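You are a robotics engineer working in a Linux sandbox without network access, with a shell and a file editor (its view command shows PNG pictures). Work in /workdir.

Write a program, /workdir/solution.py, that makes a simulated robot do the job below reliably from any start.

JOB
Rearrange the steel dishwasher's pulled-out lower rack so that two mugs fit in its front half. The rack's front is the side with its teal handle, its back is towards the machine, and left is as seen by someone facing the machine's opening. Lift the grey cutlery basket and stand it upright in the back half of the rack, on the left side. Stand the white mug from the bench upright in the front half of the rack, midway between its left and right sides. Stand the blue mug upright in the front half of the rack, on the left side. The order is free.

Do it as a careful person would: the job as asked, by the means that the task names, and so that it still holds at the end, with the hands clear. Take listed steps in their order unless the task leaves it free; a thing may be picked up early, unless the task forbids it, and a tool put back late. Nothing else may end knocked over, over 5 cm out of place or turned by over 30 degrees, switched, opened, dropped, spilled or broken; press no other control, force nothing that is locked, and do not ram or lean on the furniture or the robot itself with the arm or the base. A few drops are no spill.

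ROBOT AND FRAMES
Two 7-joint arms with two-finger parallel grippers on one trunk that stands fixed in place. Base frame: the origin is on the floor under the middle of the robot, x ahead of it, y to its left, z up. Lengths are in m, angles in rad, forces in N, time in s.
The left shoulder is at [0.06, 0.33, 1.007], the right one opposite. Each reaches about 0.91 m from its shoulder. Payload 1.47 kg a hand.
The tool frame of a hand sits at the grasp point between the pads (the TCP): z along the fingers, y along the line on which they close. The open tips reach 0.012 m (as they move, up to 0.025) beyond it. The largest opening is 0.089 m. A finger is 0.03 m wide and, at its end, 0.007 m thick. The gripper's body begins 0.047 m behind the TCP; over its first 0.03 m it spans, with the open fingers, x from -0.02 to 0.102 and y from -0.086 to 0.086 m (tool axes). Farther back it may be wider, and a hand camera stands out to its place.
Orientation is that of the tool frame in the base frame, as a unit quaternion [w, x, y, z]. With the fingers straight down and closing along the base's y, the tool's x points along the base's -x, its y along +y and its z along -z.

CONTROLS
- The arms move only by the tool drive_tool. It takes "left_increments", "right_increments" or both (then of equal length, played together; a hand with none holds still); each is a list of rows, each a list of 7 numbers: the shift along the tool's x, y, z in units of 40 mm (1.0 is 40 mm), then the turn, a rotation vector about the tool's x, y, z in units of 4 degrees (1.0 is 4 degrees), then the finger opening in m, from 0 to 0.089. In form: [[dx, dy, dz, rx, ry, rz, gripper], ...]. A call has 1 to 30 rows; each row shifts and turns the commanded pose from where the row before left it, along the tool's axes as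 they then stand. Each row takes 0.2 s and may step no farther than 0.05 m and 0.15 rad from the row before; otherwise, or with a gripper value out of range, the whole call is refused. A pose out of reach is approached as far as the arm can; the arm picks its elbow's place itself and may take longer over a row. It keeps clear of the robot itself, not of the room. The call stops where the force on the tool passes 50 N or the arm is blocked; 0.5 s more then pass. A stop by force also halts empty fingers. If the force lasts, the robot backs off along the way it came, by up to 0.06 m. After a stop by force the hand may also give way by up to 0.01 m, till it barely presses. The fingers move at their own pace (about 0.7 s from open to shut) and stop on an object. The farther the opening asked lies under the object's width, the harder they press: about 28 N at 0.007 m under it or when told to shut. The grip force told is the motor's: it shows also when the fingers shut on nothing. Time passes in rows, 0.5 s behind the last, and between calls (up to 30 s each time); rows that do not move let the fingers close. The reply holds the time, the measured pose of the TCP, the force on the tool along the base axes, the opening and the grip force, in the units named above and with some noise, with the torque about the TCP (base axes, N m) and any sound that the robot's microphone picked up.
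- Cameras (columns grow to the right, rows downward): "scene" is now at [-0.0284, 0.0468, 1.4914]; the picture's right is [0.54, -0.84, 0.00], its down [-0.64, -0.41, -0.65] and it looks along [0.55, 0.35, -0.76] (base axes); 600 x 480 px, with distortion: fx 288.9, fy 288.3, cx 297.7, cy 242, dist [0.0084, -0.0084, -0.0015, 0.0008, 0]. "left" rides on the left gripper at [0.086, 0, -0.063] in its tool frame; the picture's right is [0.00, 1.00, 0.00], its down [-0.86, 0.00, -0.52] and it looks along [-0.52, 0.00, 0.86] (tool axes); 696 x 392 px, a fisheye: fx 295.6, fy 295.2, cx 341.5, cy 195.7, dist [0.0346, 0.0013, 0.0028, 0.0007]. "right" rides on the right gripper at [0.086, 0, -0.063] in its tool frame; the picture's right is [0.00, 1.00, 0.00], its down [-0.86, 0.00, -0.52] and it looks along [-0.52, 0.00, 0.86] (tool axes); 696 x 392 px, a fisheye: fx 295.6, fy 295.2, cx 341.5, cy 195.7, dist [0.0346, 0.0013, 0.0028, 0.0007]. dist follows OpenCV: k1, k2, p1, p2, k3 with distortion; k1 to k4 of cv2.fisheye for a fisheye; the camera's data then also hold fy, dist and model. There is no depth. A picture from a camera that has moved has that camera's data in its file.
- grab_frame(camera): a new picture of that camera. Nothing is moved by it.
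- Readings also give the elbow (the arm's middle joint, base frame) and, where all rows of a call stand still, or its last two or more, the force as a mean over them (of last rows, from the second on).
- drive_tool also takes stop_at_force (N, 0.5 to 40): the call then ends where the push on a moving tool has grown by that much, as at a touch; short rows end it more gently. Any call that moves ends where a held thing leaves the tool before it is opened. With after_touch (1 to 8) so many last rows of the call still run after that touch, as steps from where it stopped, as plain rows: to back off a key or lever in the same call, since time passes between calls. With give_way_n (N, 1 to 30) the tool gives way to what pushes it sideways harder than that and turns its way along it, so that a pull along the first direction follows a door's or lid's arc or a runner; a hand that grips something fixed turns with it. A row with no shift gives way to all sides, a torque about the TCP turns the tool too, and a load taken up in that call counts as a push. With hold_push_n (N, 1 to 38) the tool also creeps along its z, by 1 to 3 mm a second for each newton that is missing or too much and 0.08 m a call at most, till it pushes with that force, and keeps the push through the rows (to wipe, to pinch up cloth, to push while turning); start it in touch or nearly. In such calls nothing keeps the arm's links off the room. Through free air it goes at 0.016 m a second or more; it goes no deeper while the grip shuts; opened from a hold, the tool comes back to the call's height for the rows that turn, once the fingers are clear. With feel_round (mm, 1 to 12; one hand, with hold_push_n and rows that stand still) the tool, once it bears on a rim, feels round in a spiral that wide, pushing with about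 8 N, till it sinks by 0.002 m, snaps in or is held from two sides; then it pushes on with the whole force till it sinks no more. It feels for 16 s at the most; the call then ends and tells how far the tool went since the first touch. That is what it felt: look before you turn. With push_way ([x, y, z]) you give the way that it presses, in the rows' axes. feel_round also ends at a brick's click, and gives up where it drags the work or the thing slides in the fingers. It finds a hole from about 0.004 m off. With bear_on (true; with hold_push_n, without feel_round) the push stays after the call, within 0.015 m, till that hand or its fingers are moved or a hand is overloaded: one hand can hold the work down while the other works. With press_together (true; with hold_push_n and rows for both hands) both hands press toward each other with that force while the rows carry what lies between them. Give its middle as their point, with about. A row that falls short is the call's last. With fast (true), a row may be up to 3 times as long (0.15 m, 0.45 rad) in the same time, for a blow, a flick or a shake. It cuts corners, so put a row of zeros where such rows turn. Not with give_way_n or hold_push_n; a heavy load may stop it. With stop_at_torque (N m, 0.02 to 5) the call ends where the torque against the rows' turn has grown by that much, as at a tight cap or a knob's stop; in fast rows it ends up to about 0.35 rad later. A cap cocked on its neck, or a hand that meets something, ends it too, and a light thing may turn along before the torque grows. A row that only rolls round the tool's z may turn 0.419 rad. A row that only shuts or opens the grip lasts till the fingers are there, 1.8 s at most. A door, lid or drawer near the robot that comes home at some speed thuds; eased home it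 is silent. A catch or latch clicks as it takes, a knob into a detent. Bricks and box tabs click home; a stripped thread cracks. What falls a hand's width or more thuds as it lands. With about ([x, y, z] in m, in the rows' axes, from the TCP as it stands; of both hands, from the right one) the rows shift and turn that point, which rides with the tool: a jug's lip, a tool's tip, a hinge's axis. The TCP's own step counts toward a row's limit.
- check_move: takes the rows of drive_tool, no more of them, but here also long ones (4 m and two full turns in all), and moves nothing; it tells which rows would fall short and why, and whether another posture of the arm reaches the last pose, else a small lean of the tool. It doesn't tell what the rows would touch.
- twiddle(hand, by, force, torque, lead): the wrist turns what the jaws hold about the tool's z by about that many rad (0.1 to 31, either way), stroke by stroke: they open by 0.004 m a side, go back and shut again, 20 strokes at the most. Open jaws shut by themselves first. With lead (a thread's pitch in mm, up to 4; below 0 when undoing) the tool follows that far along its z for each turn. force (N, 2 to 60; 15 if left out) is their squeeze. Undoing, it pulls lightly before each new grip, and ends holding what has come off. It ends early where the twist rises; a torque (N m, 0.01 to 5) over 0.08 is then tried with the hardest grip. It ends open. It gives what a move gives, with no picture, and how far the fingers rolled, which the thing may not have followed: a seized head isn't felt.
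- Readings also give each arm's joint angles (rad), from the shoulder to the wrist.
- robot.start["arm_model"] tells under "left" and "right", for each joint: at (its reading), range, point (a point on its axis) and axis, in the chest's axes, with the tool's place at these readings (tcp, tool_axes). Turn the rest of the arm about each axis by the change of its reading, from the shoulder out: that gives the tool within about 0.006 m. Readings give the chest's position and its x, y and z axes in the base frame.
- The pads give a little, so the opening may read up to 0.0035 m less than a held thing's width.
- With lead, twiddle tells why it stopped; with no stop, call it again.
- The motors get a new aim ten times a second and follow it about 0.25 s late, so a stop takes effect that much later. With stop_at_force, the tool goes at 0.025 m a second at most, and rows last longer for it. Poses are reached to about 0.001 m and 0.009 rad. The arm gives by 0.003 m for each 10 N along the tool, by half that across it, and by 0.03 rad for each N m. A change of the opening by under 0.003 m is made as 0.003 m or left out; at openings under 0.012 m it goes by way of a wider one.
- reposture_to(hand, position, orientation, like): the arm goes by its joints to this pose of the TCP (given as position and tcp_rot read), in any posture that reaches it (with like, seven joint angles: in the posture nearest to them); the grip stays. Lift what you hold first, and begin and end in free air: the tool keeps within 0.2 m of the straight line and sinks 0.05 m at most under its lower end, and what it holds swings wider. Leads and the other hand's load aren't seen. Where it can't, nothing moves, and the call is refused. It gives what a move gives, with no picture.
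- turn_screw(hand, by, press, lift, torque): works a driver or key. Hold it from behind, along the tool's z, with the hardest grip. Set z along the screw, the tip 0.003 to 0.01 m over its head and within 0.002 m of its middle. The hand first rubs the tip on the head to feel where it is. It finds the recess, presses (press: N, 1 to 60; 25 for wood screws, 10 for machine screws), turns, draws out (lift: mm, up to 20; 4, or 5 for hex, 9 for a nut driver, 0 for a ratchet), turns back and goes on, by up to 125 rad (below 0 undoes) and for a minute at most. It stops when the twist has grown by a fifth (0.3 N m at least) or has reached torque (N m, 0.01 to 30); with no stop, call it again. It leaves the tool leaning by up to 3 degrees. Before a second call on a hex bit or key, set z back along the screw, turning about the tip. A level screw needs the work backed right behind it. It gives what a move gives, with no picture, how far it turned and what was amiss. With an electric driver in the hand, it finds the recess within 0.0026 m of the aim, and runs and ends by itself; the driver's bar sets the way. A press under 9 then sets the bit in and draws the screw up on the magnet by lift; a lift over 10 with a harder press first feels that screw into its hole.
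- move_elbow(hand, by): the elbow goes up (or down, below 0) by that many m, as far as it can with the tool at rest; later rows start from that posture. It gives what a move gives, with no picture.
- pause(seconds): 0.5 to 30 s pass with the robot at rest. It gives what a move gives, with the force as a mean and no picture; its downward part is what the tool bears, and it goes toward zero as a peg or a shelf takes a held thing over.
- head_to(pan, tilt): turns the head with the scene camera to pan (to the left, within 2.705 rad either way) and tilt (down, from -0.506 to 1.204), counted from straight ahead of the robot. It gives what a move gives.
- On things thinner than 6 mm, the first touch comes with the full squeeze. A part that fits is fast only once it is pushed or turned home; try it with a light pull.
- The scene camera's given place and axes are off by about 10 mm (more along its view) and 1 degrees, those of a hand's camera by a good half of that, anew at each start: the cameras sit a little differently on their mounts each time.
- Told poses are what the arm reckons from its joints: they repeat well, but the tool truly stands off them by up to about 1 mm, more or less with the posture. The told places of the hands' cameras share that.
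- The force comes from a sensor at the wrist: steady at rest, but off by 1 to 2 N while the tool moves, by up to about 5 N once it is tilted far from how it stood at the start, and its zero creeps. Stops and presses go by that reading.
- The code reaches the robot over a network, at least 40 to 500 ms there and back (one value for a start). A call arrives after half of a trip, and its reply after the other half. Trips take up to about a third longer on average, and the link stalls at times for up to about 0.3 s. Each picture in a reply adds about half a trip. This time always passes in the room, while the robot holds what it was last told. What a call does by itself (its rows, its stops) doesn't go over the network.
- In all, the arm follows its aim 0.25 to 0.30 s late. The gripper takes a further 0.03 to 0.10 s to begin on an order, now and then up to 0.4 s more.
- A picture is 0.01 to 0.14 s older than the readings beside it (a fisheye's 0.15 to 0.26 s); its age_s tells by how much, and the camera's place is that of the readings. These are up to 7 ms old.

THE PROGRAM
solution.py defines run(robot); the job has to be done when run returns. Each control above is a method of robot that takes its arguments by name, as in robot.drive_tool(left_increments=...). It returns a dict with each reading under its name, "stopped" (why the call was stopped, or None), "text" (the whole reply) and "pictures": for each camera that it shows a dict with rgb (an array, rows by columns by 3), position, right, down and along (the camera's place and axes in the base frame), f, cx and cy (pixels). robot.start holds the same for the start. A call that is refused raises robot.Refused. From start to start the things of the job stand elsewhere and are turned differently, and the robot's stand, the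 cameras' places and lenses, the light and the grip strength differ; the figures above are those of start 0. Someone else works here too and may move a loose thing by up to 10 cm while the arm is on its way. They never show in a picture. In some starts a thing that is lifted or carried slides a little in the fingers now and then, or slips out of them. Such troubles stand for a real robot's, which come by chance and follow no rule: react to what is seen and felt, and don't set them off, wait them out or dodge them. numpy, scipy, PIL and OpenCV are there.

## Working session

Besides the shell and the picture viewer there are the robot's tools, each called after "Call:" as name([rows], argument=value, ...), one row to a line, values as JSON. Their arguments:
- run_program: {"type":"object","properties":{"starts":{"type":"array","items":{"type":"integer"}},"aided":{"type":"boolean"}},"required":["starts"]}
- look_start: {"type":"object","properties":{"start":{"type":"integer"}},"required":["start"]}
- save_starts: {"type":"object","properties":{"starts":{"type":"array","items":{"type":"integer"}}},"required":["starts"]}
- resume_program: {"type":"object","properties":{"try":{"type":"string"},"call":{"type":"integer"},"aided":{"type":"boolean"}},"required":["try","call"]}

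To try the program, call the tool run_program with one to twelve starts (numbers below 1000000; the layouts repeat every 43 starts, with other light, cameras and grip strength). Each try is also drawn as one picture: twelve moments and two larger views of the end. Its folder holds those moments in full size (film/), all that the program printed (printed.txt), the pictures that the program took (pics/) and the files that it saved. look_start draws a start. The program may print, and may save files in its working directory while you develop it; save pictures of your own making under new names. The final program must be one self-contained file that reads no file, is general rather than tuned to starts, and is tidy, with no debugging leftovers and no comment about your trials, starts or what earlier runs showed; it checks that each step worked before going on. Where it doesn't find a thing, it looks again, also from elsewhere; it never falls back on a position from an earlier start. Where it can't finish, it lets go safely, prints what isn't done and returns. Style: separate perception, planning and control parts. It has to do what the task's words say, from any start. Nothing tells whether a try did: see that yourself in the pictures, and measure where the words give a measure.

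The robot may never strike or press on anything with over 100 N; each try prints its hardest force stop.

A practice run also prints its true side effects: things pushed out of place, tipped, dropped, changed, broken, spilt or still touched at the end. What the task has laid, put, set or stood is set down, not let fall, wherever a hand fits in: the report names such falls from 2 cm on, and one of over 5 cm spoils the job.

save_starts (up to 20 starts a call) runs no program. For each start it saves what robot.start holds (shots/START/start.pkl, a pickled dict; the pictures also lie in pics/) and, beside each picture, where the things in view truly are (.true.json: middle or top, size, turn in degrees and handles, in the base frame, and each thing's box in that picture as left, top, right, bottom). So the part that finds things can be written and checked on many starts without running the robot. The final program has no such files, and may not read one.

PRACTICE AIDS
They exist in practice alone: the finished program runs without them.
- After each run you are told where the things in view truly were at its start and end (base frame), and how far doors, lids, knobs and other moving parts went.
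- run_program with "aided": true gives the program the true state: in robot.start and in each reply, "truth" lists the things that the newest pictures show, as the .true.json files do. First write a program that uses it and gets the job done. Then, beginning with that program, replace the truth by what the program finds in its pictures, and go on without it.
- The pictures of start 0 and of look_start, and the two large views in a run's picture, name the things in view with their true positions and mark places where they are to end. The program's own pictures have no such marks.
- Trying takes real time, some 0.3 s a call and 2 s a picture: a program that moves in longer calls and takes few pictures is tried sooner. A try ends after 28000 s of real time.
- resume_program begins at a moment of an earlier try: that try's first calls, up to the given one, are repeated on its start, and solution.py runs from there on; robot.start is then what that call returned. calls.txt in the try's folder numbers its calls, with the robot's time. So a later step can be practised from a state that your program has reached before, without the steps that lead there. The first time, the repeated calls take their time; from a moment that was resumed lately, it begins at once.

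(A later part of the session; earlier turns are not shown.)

Call:
run_program(starts=[55,56,57,60,73,75], aided=true)

```text
start 55: the program ran to its end; ended at 410 s after 294 calls; force stops 0; side effects: basket was dropped, not set down; cutlery basket was let fall 5 cm into its place; picture: runs/032_start55/film.png
truly, at the start (base frame, m): cutlery basket middle [0.414, 0.804, 0.946], turned 75.0 degrees; lower rack back left spot top [0.174, 0.678, 0.837], turned 75.0 degrees; mug middle [0.424, 0.253, 0.757], turned -158.0 degrees; mug middle [0.488, 0.087, 0.757], turned 63.0 degrees; lower rack front left spot top [0.367, 0.627, 0.837], turned 75.0 degrees; left basket lid middle [0.401, 0.757, 0.965], turned to -0.0 degrees (shut 0.0, open 86.0); steel dishwasher lower rack middle [0.358, 0.79, 0.88], slid to 0.525 (shut 0.0, open 0.525); right basket lid middle [0.426, 0.851, 0.965], turned to -0.0 degrees (shut 0.0, open 86.0); steel dishwasher door middle [0.384, 0.783, 0.764], turned to 90.0 degrees (shut 0.0, open 90.0); steel dishwasher salt cap middle [-0.067, 0.727, 0.778], turned 90.0 degrees
truly, at the end (base frame, m): cutlery basket middle [0.321, 0.652, 0.979], turned 75.0 degrees; mug middle [0.424, 0.253, 0.757], turned -158.0 degrees; lower rack front middle spot top [0.407, 0.777, 0.837], turned 75.0 degrees; mug middle [0.488, 0.087, 0.757], turned 63.0 degrees; left basket lid middle [0.316, 0.603, 0.995], turned to -0.0 degrees (shut 0.0, open 86.0); right basket lid middle [0.341, 0.697, 0.995], turned to -0.0 degrees (shut 0.0, open 86.0); steel dishwasher cover release key middle [0.598, 0.635, 0.812], slid to -0.0 (shut 0.0, open 0.002)
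truly, parts that move: left basket lid turns from 0 (shut) to 86 (open) degrees: -0 at the start, -0 to -0 on the way, -0 at the end; steel dishwasher lower rack slides from 0 (shut) to 525 (open) mm: 525 at the start, 524.9 to 525 on the way, 524.9 at the end; right basket lid turns from 0 (shut) to 86 (open) degrees: -0 at the start, -0 to -0 on the way, -0 at the end; steel dishwasher door turns from 0 (shut) to 90 (open) degrees: 90 at the start, 90 to 90 on the way, 90 at the end; steel dishwasher cover release key slides from 0 (shut) to 2 (open) mm: -0 at the start, -0 to -0 on the way, -0 at the end; steel dishwasher tablet cover slides from 0 (shut) to 66 (open) mm: 66 at the start, 66 to 66 on the way, 66 at the end
test drop at x 0.002
basket: test drop
basket: it was not found
basket: it was not found
basket: it was not found
basket: it was not found
basket: it was not found
basket: it was not found
basket: it was not found
basket: it was not found
basket: it was not found
basket: it was not found
basket: it was not found
Not done: the cutlery basket does not stand at the back left of the rack.

start 56: the program ran to its end; ended at 187 s after 149 calls; force stops 0; side effects: none; picture: runs/032_start56/film.png
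truly, at the start (base frame, m): cutlery basket middle [0.414, 0.754, 0.946], turned 75.0 degrees; lower rack back left spot top [0.173, 0.628, 0.837], turned 75.0 degrees; mug middle [0.441, 0.281, 0.757], turned 28.0 degrees; mug middle [0.482, 0.102, 0.757], turned 154.0 degrees; lower rack front left spot top [0.367, 0.577, 0.837], turned 75.0 degrees; left basket lid middle [0.401, 0.707, 0.965], turned to -0.0 degrees (shut 0.0, open 86.0); right basket lid middle [0.426, 0.801, 0.965], turned to -0.0 degrees (shut 0.0, open 86.0); steel dishwasher lower rack middle [0.357, 0.74, 0.88], slid to 0.525 (shut 0.0, open 0.525); steel dishwasher upper rack middle [-0.155, 0.826, 1.185], slid to 0.0 (shut 0.0, open 0.44)
truly, at the end (base frame, m): cutlery basket middle [0.171, 0.633, 0.946], turned 75.0 degrees; mug middle [0.441, 0.281, 0.757], turned 28.0 degrees; lower rack front middle spot top [0.406, 0.727, 0.837], turned 75.0 degrees; mug middle [0.482, 0.102, 0.757], turned 154.0 degrees; lower rack front left spot top [0.367, 0.577, 0.837], turned 75.0 degrees; steel dishwasher cover release key middle [0.597, 0.585, 0.812], slid to -0.0 (shut 0.0, open 0.002); left basket lid middle [0.159, 0.586, 0.965], turned to -0.0 degrees (shut 0.0, open 86.0); steel dishwasher lower rack middle [0.357, 0.74, 0.88], slid to 0.5249 (shut 0.0, open 0.525); steel dishwasher tablet cover middle [0.627, 0.697, 0.814], slid to 0.066 (shut 0.0, open 0.066); right basket lid middle [0.184, 0.68, 0.965], turned to -0.0 degrees (shut 0.0, open 86.0)
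truly, parts that move: left basket lid turns from 0 (shut) to 86 (open) degrees: -0 at the start, -0 to -0 on the way, -0 at the end; right basket lid turns from 0 (shut) to 86 (open) degrees: -0 at the start, -0 to -0 on the way, -0 at the end; steel dishwasher lower rack slides from 0 (shut) to 525 (open) mm: 525 at the start, 524.9 to 525 on the way, 524.9 at the end; steel dishwasher upper rack slides from 0 (shut) to 440 (open) mm: 0 at the start, 0 to 0 on the way, 0 at the end; steel dishwasher cover release key slides from 0 (shut) to 2 (open) mm: -0 at the start, -0 to -0 on the way, -0 at the end; steel dishwasher tablet cover slides from 0 (shut) to 66 (open) mm: 66 at the start, 66 to 66 on the way, 66 at the end; steel dishwasher door turns from 0 (shut) to 90 (open) degrees: 90 at the start, 90 to 90 on the way, 90 at the end; steel dishwasher upper spray arm turns from 0 (shut) to 360 (open) degrees: -0 at the start, -0 to -0 on the way, -0 at the end
test drop at x -0.017
basket: test drop

start 57: the program ran to its end; ended at 191 s after 147 calls; force stops 0; side effects: none; picture: runs/032_start57/film.png
truly, at the start (base frame, m): cutlery basket middle [0.364, 0.804, 0.946], turned 75.0 degrees; lower rack back left spot top [0.124, 0.678, 0.837], turned 75.0 degrees; mug middle [0.376, 0.302, 0.757], turned -150.0 degrees; mug middle [0.425, 0.132, 0.757], turned -3.0 degrees; lower rack front left spot top [0.317, 0.627, 0.837], turned 75.0 degrees; left basket lid middle [0.351, 0.757, 0.965], turned to -0.0 degrees (shut 0.0, open 86.0); steel dishwasher upper rack middle [-0.205, 0.876, 1.185], slid to 0.0 (shut 0.0, open 0.44); steel dishwasher lower rack middle [0.308, 0.79, 0.88], slid to 0.525 (shut 0.0, open 0.525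); right basket lid middle [0.376, 0.851, 0.965], turned to -0.0 degrees (shut 0.0, open 86.0); steel dishwasher salt cap middle [-0.117, 0.727, 0.778], turned 90.0 degrees; dinner plate middle [0.462, -0.146, 0.735], turned 130.0 degrees; dinner plate middle [0.461, -0.147, 0.729], turned 110.0 degrees; dinner plate middle [0.46, -0.148, 0.722], turned 90.0 degrees
truly, at the end (base frame, m): cutlery basket middle [0.121, 0.681, 0.946], turned 75.0 degrees; lower rack back left spot top [0.124, 0.678, 0.837], turned 75.0 degrees; mug middle [0.376, 0.302, 0.757], turned -150.0 degrees; lower rack front middle spot top [0.357, 0.777, 0.837], turned 75.0 degrees; mug middle [0.425, 0.132, 0.757], turned -3.0 degrees; lower rack front left spot top [0.317, 0.627, 0.837], turned 75.0 degrees; steel dishwasher cover release key middle [0.548, 0.635, 0.812], slid to -0.0 (shut 0.0, open 0.002); used tumbler middle [0.515, 0.292, 0.756], turned 90.0 degrees
truly, parts that move: left basket lid turns from 0 (shut) to 86 (open) degrees: -0 at the start, -0 to -0 on the way, -0 at the end; steel dishwasher upper rack slides from 0 (shut) to 440 (open) mm: 0 at the start, 0 to 0 on the way, 0 at the end; steel dishwasher lower rack slides from 0 (shut) to 525 (open) mm: 525 at the start, 524.9 to 525 on the way, 524.9 at the end; right basket lid turns from 0 (shut) to 86 (open) degrees: -0 at the start, -0 to -0 on the way, -0 at the end; steel dishwasher cover release key slides from 0 (shut) to 2 (open) mm: -0 at the start, -0 to -0 on the way, -0 at the end; steel dishwasher tablet cover slides from 0 (shut) to 66 (open) mm: 66 at the start, 66 to 66 on the way, 66 at the end; steel dishwasher door turns from 0 (shut) to 90 (open) degrees: 90 at the start, 90 to 90 on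 the way, 90 at the end; front cup shelf turns from 0 (shut) to 95 (open) degrees: -0 at the start, -0 to -0 on the way, -0 at the end
test drop at x 0.012
basket: test drop

start 60: the program ran to its end; ended at 226 s after 158 calls; force stops 0; side effects: none; picture: runs/032_start60/film.png
truly, at the start (base frame, m): cutlery basket middle [0.464, 0.804, 0.946], turned 75.0 degrees; lower rack back left spot top [0.224, 0.678, 0.837], turned 75.0 degrees; mug middle [0.463, 0.407, 0.757], turned -111.0 degrees; lower rack front middle spot top [0.457, 0.777, 0.837], turned 75.0 degrees; mug middle [0.483, 0.154, 0.757], turned 144.0 degrees; lower rack front left spot top [0.417, 0.627, 0.837], turned 75.0 degrees; left basket lid middle [0.451, 0.757, 0.965], turned to -0.0 degrees (shut 0.0, open 86.0); right basket lid middle [0.476, 0.851, 0.965], turned to -0.0 degrees (shut 0.0, open 86.0); steel dishwasher lower rack middle [0.408, 0.79, 0.88], slid to 0.525 (shut 0.0, open 0.525); steel dishwasher upper rack middle [-0.105, 0.876, 1.185], slid to 0.0 (shut 0.0, open 0.44); steel dishwasher door middle [0.434, 0.783, 0.764], turned to 90.0 degrees (shut 0.0, open 90.0); steel dishwasher salt cap middle [-0.017, 0.727, 0.778], turned 90.0 degrees
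truly, at the end (base frame, m): cutlery basket middle [0.224, 0.682, 0.946], turned 75.0 degrees; lower rack back left spot top [0.223, 0.678, 0.837], turned 75.0 degrees; mug middle [0.463, 0.407, 0.757], turned -111.0 degrees; lower rack front middle spot top [0.456, 0.777, 0.837], turned 75.0 degrees; mug middle [0.483, 0.154, 0.757], turned 144.0 degrees; lower rack front left spot top [0.416, 0.627, 0.837], turned 75.0 degrees; left basket lid middle [0.212, 0.635, 0.965], turned to -0.0 degrees (shut 0.0, open 86.0); steel dishwasher cover release key middle [0.648, 0.635, 0.812], slid to -0.0 (shut 0.0, open 0.002); used tumbler middle [0.615, 0.324, 0.756], turned 90.0 degrees; right basket lid middle [0.237, 0.729, 0.965], turned to -0.0 degrees (shut 0.0, open 86.0); steel dishwasher lower rack middle [0.407, 0.79, 0.88], slid to 0.5242 (shut 0.0, open 0.525)
truly, parts that move: left basket lid turns from 0 (shut) to 86 (open) degrees: -0 at the start, -0 to -0 on the way, -0 at the end; right basket lid turns from 0 (shut) to 86 (open) degrees: -0 at the start, -0 to -0 on the way, -0 at the end; steel dishwasher lower rack slides from 0 (shut) to 525 (open) mm: 525 at the start, 524.2 to 525 on the way, 524.2 at the end; steel dishwasher upper rack slides from 0 (shut) to 440 (open) mm: 0 at the start, 0 to 0 on the way, 0 at the end; steel dishwasher door turns from 0 (shut) to 90 (open) degrees: 90 at the start, 90 to 90 on the way, 90 at the end; steel dishwasher cover release key slides from 0 (shut) to 2 (open) mm: -0 at the start, -0 to -0 on the way, -0 at the end; steel dishwasher tablet cover slides from 0 (shut) to 66 (open) mm: 66 at the start, 66 to 66 on the way, 66 at the end; steel dishwasher upper spray arm turns from 0 (shut) to 360 (open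) degrees: -0 at the start, -0 to -0 on the way, -0 at the end
test drop at x -0.008
basket: test drop

start 73: the program ran to its end; ended at 166 s after 137 calls; force stops 0; side effects: none; picture: runs/032_start73/film.png
truly, at the start (base frame, m): cutlery basket middle [0.464, 0.754, 0.946], turned 75.0 degrees; lower rack back left spot top [0.224, 0.628, 0.837], turned 75.0 degrees; mug middle [0.471, 0.239, 0.757], turned -43.0 degrees; mug middle [0.522, 0.04, 0.757], turned -35.0 degrees; lower rack front left spot top [0.417, 0.577, 0.837], turned 75.0 degrees; left basket lid middle [0.451, 0.707, 0.965], turned to -0.0 degrees (shut 0.0, open 86.0); steel dishwasher lower rack middle [0.408, 0.74, 0.88], slid to 0.525 (shut 0.0, open 0.525); right basket lid middle [0.476, 0.801, 0.965], turned to -0.0 degrees (shut 0.0, open 86.0); steel dishwasher salt cap middle [-0.017, 0.677, 0.778], turned 90.0 degrees; steel dishwasher door middle [0.434, 0.733, 0.764], turned to 90.0 degrees (shut 0.0, open 90.0); steel dishwasher filter middle [0.017, 0.844, 0.736], turned 90.0 degrees
truly, at the end (base frame, m): cutlery basket middle [0.222, 0.636, 0.946], turned 75.0 degrees; mug middle [0.471, 0.239, 0.757], turned -43.0 degrees; lower rack front middle spot top [0.457, 0.727, 0.837], turned 75.0 degrees; mug middle [0.522, 0.04, 0.757], turned -35.0 degrees; lower rack front left spot top [0.417, 0.577, 0.837], turned 75.0 degrees; steel dishwasher cover release key middle [0.648, 0.585, 0.812], slid to -0.0 (shut 0.0, open 0.002); left basket lid middle [0.21, 0.589, 0.965], turned to -0.0 degrees (shut 0.0, open 86.0); steel dishwasher lower rack middle [0.408, 0.74, 0.88], slid to 0.5249 (shut 0.0, open 0.525); right basket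 lid middle [0.234, 0.683, 0.965], turned to -0.0 degrees (shut 0.0, open 86.0); steel dishwasher tablet cover middle [0.678, 0.697, 0.814], slid to 0.066 (shut 0.0, open 0.066)
truly, parts that move: left basket lid turns from 0 (shut) to 86 (open) degrees: -0 at the start, -0 to -0 on the way, -0 at the end; steel dishwasher lower rack slides from 0 (shut) to 525 (open) mm: 525 at the start, 524.9 to 525 on the way, 524.9 at the end; right basket lid turns from 0 (shut) to 86 (open) degrees: -0 at the start, -0 to -0 on the way, -0 at the end; steel dishwasher door turns from 0 (shut) to 90 (open) degrees: 90 at the start, 90 to 90 on the way, 90 at the end; steel dishwasher cover release key slides from 0 (shut) to 2 (open) mm: -0 at the start, -0 to -0 on the way, -0 at the end; steel dishwasher tablet cover slides from 0 (shut) to 66 (open) mm: 66 at the start, 66 to 66 on the way, 66 at the end
test drop at x 0.012
basket: test drop

start 75: the program ran to its end; ended at 196 s after 157 calls; force stops 0; side effects: none; picture: runs/032_start75/film.png
truly, at the start (base frame, m): cutlery basket middle [0.464, 0.804, 0.946], turned 75.0 degrees; lower rack back left spot top [0.223, 0.678, 0.837], turned 75.0 degrees; mug middle [0.478, 0.37, 0.757], turned -133.0 degrees; lower rack front middle spot top [0.456, 0.777, 0.837], turned 75.0 degrees; mug middle [0.531, 0.189, 0.757], turned 113.0 degrees; lower rack front left spot top [0.417, 0.627, 0.837], turned 75.0 degrees; left basket lid middle [0.451, 0.757, 0.965], turned to -0.0 degrees (shut 0.0, open 86.0); right basket lid middle [0.476, 0.851, 0.965], turned to -0.0 degrees (shut 0.0, open 86.0); steel dishwasher lower rack middle [0.407, 0.79, 0.88], slid to 0.525 (shut 0.0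, open 0.525); steel dishwasher upper rack middle [-0.105, 0.876, 1.185], slid to 0.0 (shut 0.0, open 0.44); steel dishwasher door middle [0.434, 0.783, 0.764], turned to 90.0 degrees (shut 0.0, open 90.0); steel dishwasher salt cap middle [-0.017, 0.727, 0.778], turned 90.0 degrees
truly, at the end (base frame, m): cutlery basket middle [0.22, 0.683, 0.946], turned 75.0 degrees; mug middle [0.478, 0.37, 0.757], turned -133.0 degrees; lower rack front middle spot top [0.455, 0.777, 0.837], turned 75.0 degrees; mug middle [0.531, 0.189, 0.757], turned 113.0 degrees; lower rack front left spot top [0.416, 0.627, 0.837], turned 75.0 degrees; steel dishwasher cover release key middle [0.647, 0.635, 0.812], slid to -0.0 (shut 0.0, open 0.002); left basket lid middle [0.208, 0.636, 0.965], turned to -0.0 degrees (shut 0.0, open 86.0); used tumbler middle [0.615, 0.324, 0.756], turned 90.0 degrees; right basket lid middle [0.232, 0.73, 0.965], turned to -0.0 degrees (shut 0.0, open 86.0); steel dishwasher lower rack middle [0.406, 0.79, 0.88], slid to 0.5238 (shut 0.0, open 0.525)
truly, parts that move: left basket lid turns from 0 (shut) to 86 (open) degrees: -0 at the start, -0 to -0 on the way, -0 at the end; right basket lid turns from 0 (shut) to 86 (open) degrees: -0 at the start, -0 to -0 on the way, -0 at the end; steel dishwasher lower rack slides from 0 (shut) to 525 (open) mm: 525 at the start, 523.8 to 525 on the way, 523.8 at the end; steel dishwasher upper rack slides from 0 (shut) to 440 (open) mm: 0 at the start, 0 to 0 on the way, 0 at the end; steel dishwasher door turns from 0 (shut) to 90 (open) degrees: 90 at the start, 90 to 90 on the way, 90 at the end; steel dishwasher cover release key slides from 0 (shut) to 2 (open) mm: -0 at the start, -0 to -0 on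 the way, -0 at the end; steel dishwasher tablet cover slides from 0 (shut) to 66 (open) mm: 66 at the start, 66 to 66 on the way, 66 at the end; steel dishwasher upper spray arm turns from 0 (shut) to 360 (open) degrees: -0 at the start, -0 to -0 on the way, -0 at the end
test drop at x -0.008
basket: test drop
```

```bash
cd /workdir && ls && ls runs | tail -12 && cat runs/032_start55/all.txt | head -120
```

```text
dev
fk.sh
mk.sh
pics
runs
shots
solution.py
src
start0
v
031_start63
031_start65
031_start68
031_start69
031_start70
031_start71
032_start55
032_start56
032_start57
032_start60
032_start73
032_start75
LOOK 0 find_rack<g<do 14.6 q [-0.358, -0.04, -0.147, 1.499, 0.136, 1.422, -0.508] w 0.0888
DBG spot 0.3 0.08
LOOK 1 survey<find_rack<g 25.1 q [-1.396, -0.168, 0.614, 1.667, 0.098, 1.616, -1.047] w 0.0888
LOOK 2 survey<find_rack<g 29.8 q [-1.093, -0.098, 0.368, 1.625, 0.038, 1.607, 0.585] w 0.0888
LOOK 3 survey<find_rack<g 39.4 q [-0.117, 0.122, -0.475, 1.386, -0.213, 1.868, 2.241] w 0.0888
LOOK 4 survey<find_rack<g 42.8 q [-0.209, 0.531, -0.716, 0.93, -0.003, 1.841, 2.046] w 0.0888
DBG survey [(0.55), (0.45), (0.42)]
ERR survey rack [ 0.9 -0.4  0. ] yaw -0.1 tilt 0.0 None
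mount [ 0.0002  0.0068 -0.0007 -0.0083 -0.0094  0.0078]
LOOK 5 locate_basket<g 49.5 q [-0.361, 0.098, -0.476, 1.344, -0.309, 1.525, 1.077] w 0.0888
LOOK 6 locate_basket<g 57.7 q [-1.356, -0.152, 0.62, 1.56, -0.304, 1.618, 1.326] w 0.0888
LOOK 7 locate_basket<g 62.5 q [-1.018, -0.101, 0.459, 1.47, -0.326, 1.93, 1.962] w 0.0888
DBG basket [0.4171 0.8066 0.8396] 0.93 0.65 0.006
ERR locate basket [ 1.8 -0.6 -2.8] yaw -90.1 tilt 0.4 0
DBG at [ 0.1008  0.0283 -0.0028] [-0.3 -0.1  0. ]
LOOK 8 confirm<g<take 74.6 q [-0.51, 0.599, -0.661, 0.911, 0.197, 1.731, 1.831] w 0.0601
DBG confirm 0.98 0.91 [-0.0006 -0.0001  0.0056]
ERR confirm basket [ 1.2 -0.5 -2.8] yaw -90.2 tilt 0.4 0
LOOK 9 confirm<g<take 79.1 q [-0.447, 0.581, -0.66, 1.164, 0.182, 1.56, 1.84] w 0.0601
DBG confirm 0.87 0.7 [ 0.0006 -0.0006  0.0032]
ERR confirm basket [ 1.6 -1.3 -2.8] yaw -90.1 tilt 0.4 0
test drop at x 0.002
LOOK 10 review_hold<g<carry 83.7 q [-0.243, 0.281, -0.693, 1.297, 0.024, 1.702, 1.958] w 0.0185
DBG held [(1.0), (1.0), (1.0), (0.45), (0.3), (0.3), (0.48), (0.98)] 0.57
ERR held basket [ 1.3 -0.3  1.4] yaw -90.0 tilt 0.1 0
GRIP [-0.0009 -0.0002  0.1933] 170.2
LOOK 11 review_hold<g<carry 92.8 q [-0.916, -0.068, 0.138, 1.642, -0.131, 1.663, 2.094] w 0.0185
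DBG held [(1.0), (1.0), (1.0), (1.0), (0.44), (0.27), (0.42), (0.98)] 0.58
ERR held basket [ 2.3 -1.2  1.3] yaw -90.1 tilt 0.3 0
GRIP [-0.0009 -0.0005  0.1931] 170.1
basket: test drop
LOOK 12 locate_basket<g 113.2 q [-0.419, 0.093, -0.41, 1.346, -0.319, 1.525, 1.08] w 0.0604
LOOK 13 locate_basket<g 121.3 q [-1.347, -0.152, 0.613, 1.559, -0.302, 1.618, 1.332] w 0.0604
LOOK 14 locate_basket<g 126.3 q [-1.0, -0.098, 0.443, 1.471, -0.33, 1.936, 1.963] w 0.0604
DBG basket [0.1459 0.6724 1.0485] 0.0 0.0 0.0
LOOK 15 locate_basket<g 128.3 q [-1.037, -0.028, 0.382, 1.407, -0.375, 1.901, 1.864] w 0.0604
DBG basket [0.078  0.6711 1.0333] 0.0 0.0 0.0
LOOK 16 locate_basket<g 137.0 q [-0.22, 0.094, -0.429, 1.332, -0.344, 1.602, 1.246] w 0.0604
DBG basket [0.098  0.6818 1.0338] 0.0 0.0 0.0
basket: it was not found
LOOK 17 locate_basket<g 139.0 q [-0.333, 0.096, -0.506, 1.347, -0.305, 1.522, 1.075] w 0.0604
LOOK 18 locate_basket<g 146.7 q [-1.335, -0.15, 0.604, 1.56, -0.309, 1.618, 1.333] w 0.0604
LOOK 19 locate_basket<g 151.6 q [-1.037, -0.105, 0.478, 1.477, -0.33, 1.93, 1.962] w 0.0604
DBG basket [0.145  0.6676 1.0439] 0.87 0.06 0.004
LOOK 20 locate_basket<g 153.8 q [-1.072, -0.028, 0.417, 1.407, -0.379, 1.897, 1.868] w 0.0604
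DBG basket [0.0867 0.6752 1.0338] 0.0 0.01 0.0
LOOK 21 locate_basket<g 162.7 q [-0.241, 0.091, -0.403, 1.335, -0.349, 1.6, 1.248] w 0.0604
DBG basket [0.0867 0.6752 1.0338] 0.0 0.0 0.0
basket: it was not found
LOOK 22 locate_basket<g 165.5 q [-0.351, 0.096, -0.482, 1.347, -0.311, 1.522, 1.079] w 0.0604
LOOK 23 locate_basket<g 174.6 q [-1.34, -0.155, 0.602, 1.566, -0.3, 1.611, 1.328] w 0.0604
LOOK 24 locate_basket<g 179.5 q [-1.035, -0.106, 0.475, 1.475, -0.326, 1.929, 1.958] w 0.0604
DBG basket [0.151  0.6683 1.048 ] 0.0 0.0 0.0
LOOK 25 locate_basket<g 181.7 q [-1.072, -0.037, 0.414, 1.417, -0.374, 1.89, 1.864] w 0.0604
DBG basket [0.106  0.6756 1.0324] 0.0 0.01 0.0
LOOK 26 locate_basket<g 190.4 q [-0.255, 0.098, -0.391, 1.325, -0.347, 1.609, 1.246] w 0.0604
DBG basket [0.0928 0.6705 1.0373] 0.0 0.0 0.0
basket: it was not found
LOOK 27 locate_basket<g 192.6 q [-0.365, 0.091, -0.469, 1.351, -0.314, 1.52, 1.079] w 0.0604
LOOK 28 locate_basket<g 200.8 q [-1.361, -0.154, 0.623, 1.559, -0.297, 1.616, 1.326] w 0.0604
LOOK 29 locate_basket<g 205.8 q [-1.016, -0.106, 0.454, 1.477, -0.325, 1.927, 1.96] w 0.0604
DBG basket [0.1506 0.6773 1.0479] 0.0 0.0 0.0
LOOK 30 locate_basket<g 207.9 q [-1.051, -0.03, 0.394, 1.412, -0.379, 1.894, 1.866] w 0.0604
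DBG basket [0.1216 0.6738 1.0481] 0.0 0.0 0.0
LOOK 31 locate_basket<g 216.5 q [-0.239, 0.087, -0.407, 1.34, -0.347, 1.599, 1.248] w 0.0604
DBG basket [0.1216 0.6738 1.0481] 0.0 0.0 0.0
basket: it was not found
LOOK 32 locate_basket<g 219.4 q [-0.349, 0.096, -0.485, 1.347, -0.307, 1.52, 1.079] w 0.0604
LOOK 33 locate_basket<g 228.4 q [-1.34, -0.152, 0.606, 1.56, -0.304, 1.616, 1.332] w 0.0604
LOOK 34 locate_basket<g 233.3 q [-1.033, -0.098, 0.476, 1.466, -0.328, 1.936, 1.962] w 0.0604
DBG basket [0.1655 0.6982 1.047 ] 0.0 0.0 0.0
LOOK 35 locate_basket<g 235.4 q [-1.07, -0.028, 0.415, 1.408, -0.374, 1.899, 1.864] w 0.0604
DBG basket [0.0638 0.6804 1.0325] 0.0 0.0 0.0
LOOK 36 locate_basket<g 244.4 q [-0.237, 0.093, -0.41, 1.332, -0.344, 1.602, 1.246] w 0.0604
DBG basket [0.0638 0.6804 1.0325] 0.0 0.0 0.0
basket: it was not found
LOOK 37 locate_basket<g 246.4 q [-0.351, 0.099, -0.49, 1.34, -0.302, 1.525, 1.073] w 0.0604
LOOK 38 locate_basket<g 254.7 q [-1.353, -0.152, 0.618, 1.559, -0.304, 1.62, 1.33] w 0.0604
LOOK 39 locate_basket<g 259.7 q [-1.016, -0.099, 0.459, 1.468, -0.33, 1.936, 1.962] w 0.0604
DBG basket [0.1612 0.6915 1.0456] 0.0 0.01 0.0
LOOK 40 locate_basket<g 261.7 q [-1.052, -0.03, 0.398, 1.41, -0.375, 1.895, 1.864] w 0.0604
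DBG basket [0.1055 0.6745 1.0344] 0.0 0.01 0.0
LOOK 41 locate_basket<g 270.5 q [-0.236, 0.089, -0.41, 1.333, -0.344, 1.602, 1.241] w 0.0604
DBG basket [0.0897 0.709  1.0331] 0.0 0.0 0.0
basket: it was not found
LOOK 42 locate_basket<g 272.4 q [-0.349, 0.096, -0.489, 1.346, -0.304, 1.525, 1.07] w 0.0604
LOOK 43 locate_basket<g 280.8 q [-1.346, -0.154, 0.613, 1.56, -0.304, 1.614, 1.332] w 0.0604
LOOK 44 locate_basket<g 285.7 q [-1.026, -0.096, 0.471, 1.464, -0.332, 1.939, 1.965] w 0.0604
DBG basket [0.1523 0.6788 1.0476] 0.0 0.0 0.0
LOOK 45 locate_basket<g 287.7 q [-1.063, -0.028, 0.408, 1.407, -0.374, 1.899, 1.864] w 0.0604
DBG basket [0.1294 0.6865 1.0354] 0.0 0.0 0.0
LOOK 46 locate_basket<g 296.4 q [-0.202, 0.093, -0.445, 1.335, -0.342, 1.602, 1.241] w 0.0604
DBG basket [0.1065 0.7119 1.036 ] 0.0 0.0 0.0
basket: it was not found
LOOK 47 locate_basket<g 299.1 q [-0.316, 0.098, -0.522, 1.346, -0.304, 1.524, 1.073] w 0.0604
LOOK 48 locate_basket<g 308.4 q [-1.344, -0.154, 0.607, 1.562, -0.302, 1.614, 1.332] w 0.0604
LOOK 49 locate_basket<g 313.2 q [-1.011, -0.099, 0.452, 1.47, -0.332, 1.936, 1.965] w 0.0604
DBG basket [0.1519 0.6814 1.0467] 0.0 0.0 0.0
LOOK 50 locate_basket<g 316.1 q [-1.045, -0.031, 0.391, 1.408, -0.374, 1.897, 1.866] w 0.0604
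DBG basket [0.0804 0.6748 1.0342] 0.0 0.01 0.0
LOOK 51 locate_basket<g 325.5 q [-0.23, 0.089, -0.417, 1.335, -0.346, 1.602, 1.243] w 0.0604
DBG basket [0.0804 0.6748 1.0342] 0.0 0.01 0.0
basket: it was not found
LOOK 52 locate_basket<g 327.4 q [-0.344, 0.096, -0.497, 1.347, -0.304, 1.522, 1.07] w 0.0604
LOOK 53 locate_basket<g 335.1 q [-1.347, -0.152, 0.613, 1.56, -0.304, 1.616, 1.33] w 0.0604
LOOK 54 locate_basket<g 340.0 q [-1.033, -0.103, 0.475, 1.473, -0.33, 1.934, 1.962] w 0.0604
DBG basket [0.1526 0.6799 1.0477] 0.0 0.0 0.0
LOOK 55 locate_basket<g 342.8 q [-1.068, -0.031, 0.414, 1.412, -0.374, 1.895, 1.866] w 0.0604
DBG basket [0.0877 0.6718 1.0394] 0.0 0.0 0.0
LOOK 56 locate_basket<g 352.4 q [-0.227, 0.091, -0.421, 1.333, -0.347, 1.604, 1.244] w 0.0604
DBG basket [0.0819 0.7023 1.0383] 0.0 0.0 0.0
basket: it was not found
LOOK 57 locate_basket<g 354.3 q [-0.34, 0.099, -0.499, 1.342, -0.307, 1.525, 1.073] w 0.0604
LOOK 58 locate_basket<g 362.8 q [-1.346, -0.152, 0.609, 1.56, -0.3, 1.616, 1.328] w 0.0604
LOOK 59 locate_basket<g 367.8 q [-1.021, -0.103, 0.463, 1.473, -0.332, 1.934, 1.962] w 0.0604
DBG basket [0.1505 0.665  1.0503] 0.58 0.06 0.0016
LOOK 60 locate_basket<g 370.1 q [-1.056, -0.028, 0.403, 1.408, -0.379, 1.899, 1.868] w 0.0604
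DBG basket [0.0994 0.671  1.0385] 0.0 0.01 0.0
LOOK 61 locate_basket<g 378.9 q [-0.232, 0.094, -0.415, 1.33, -0.342, 1.606, 1.244] w 0.0604
DBG basket [0.0994 0.671  1.0385] 0.0 0.0 0.0
```

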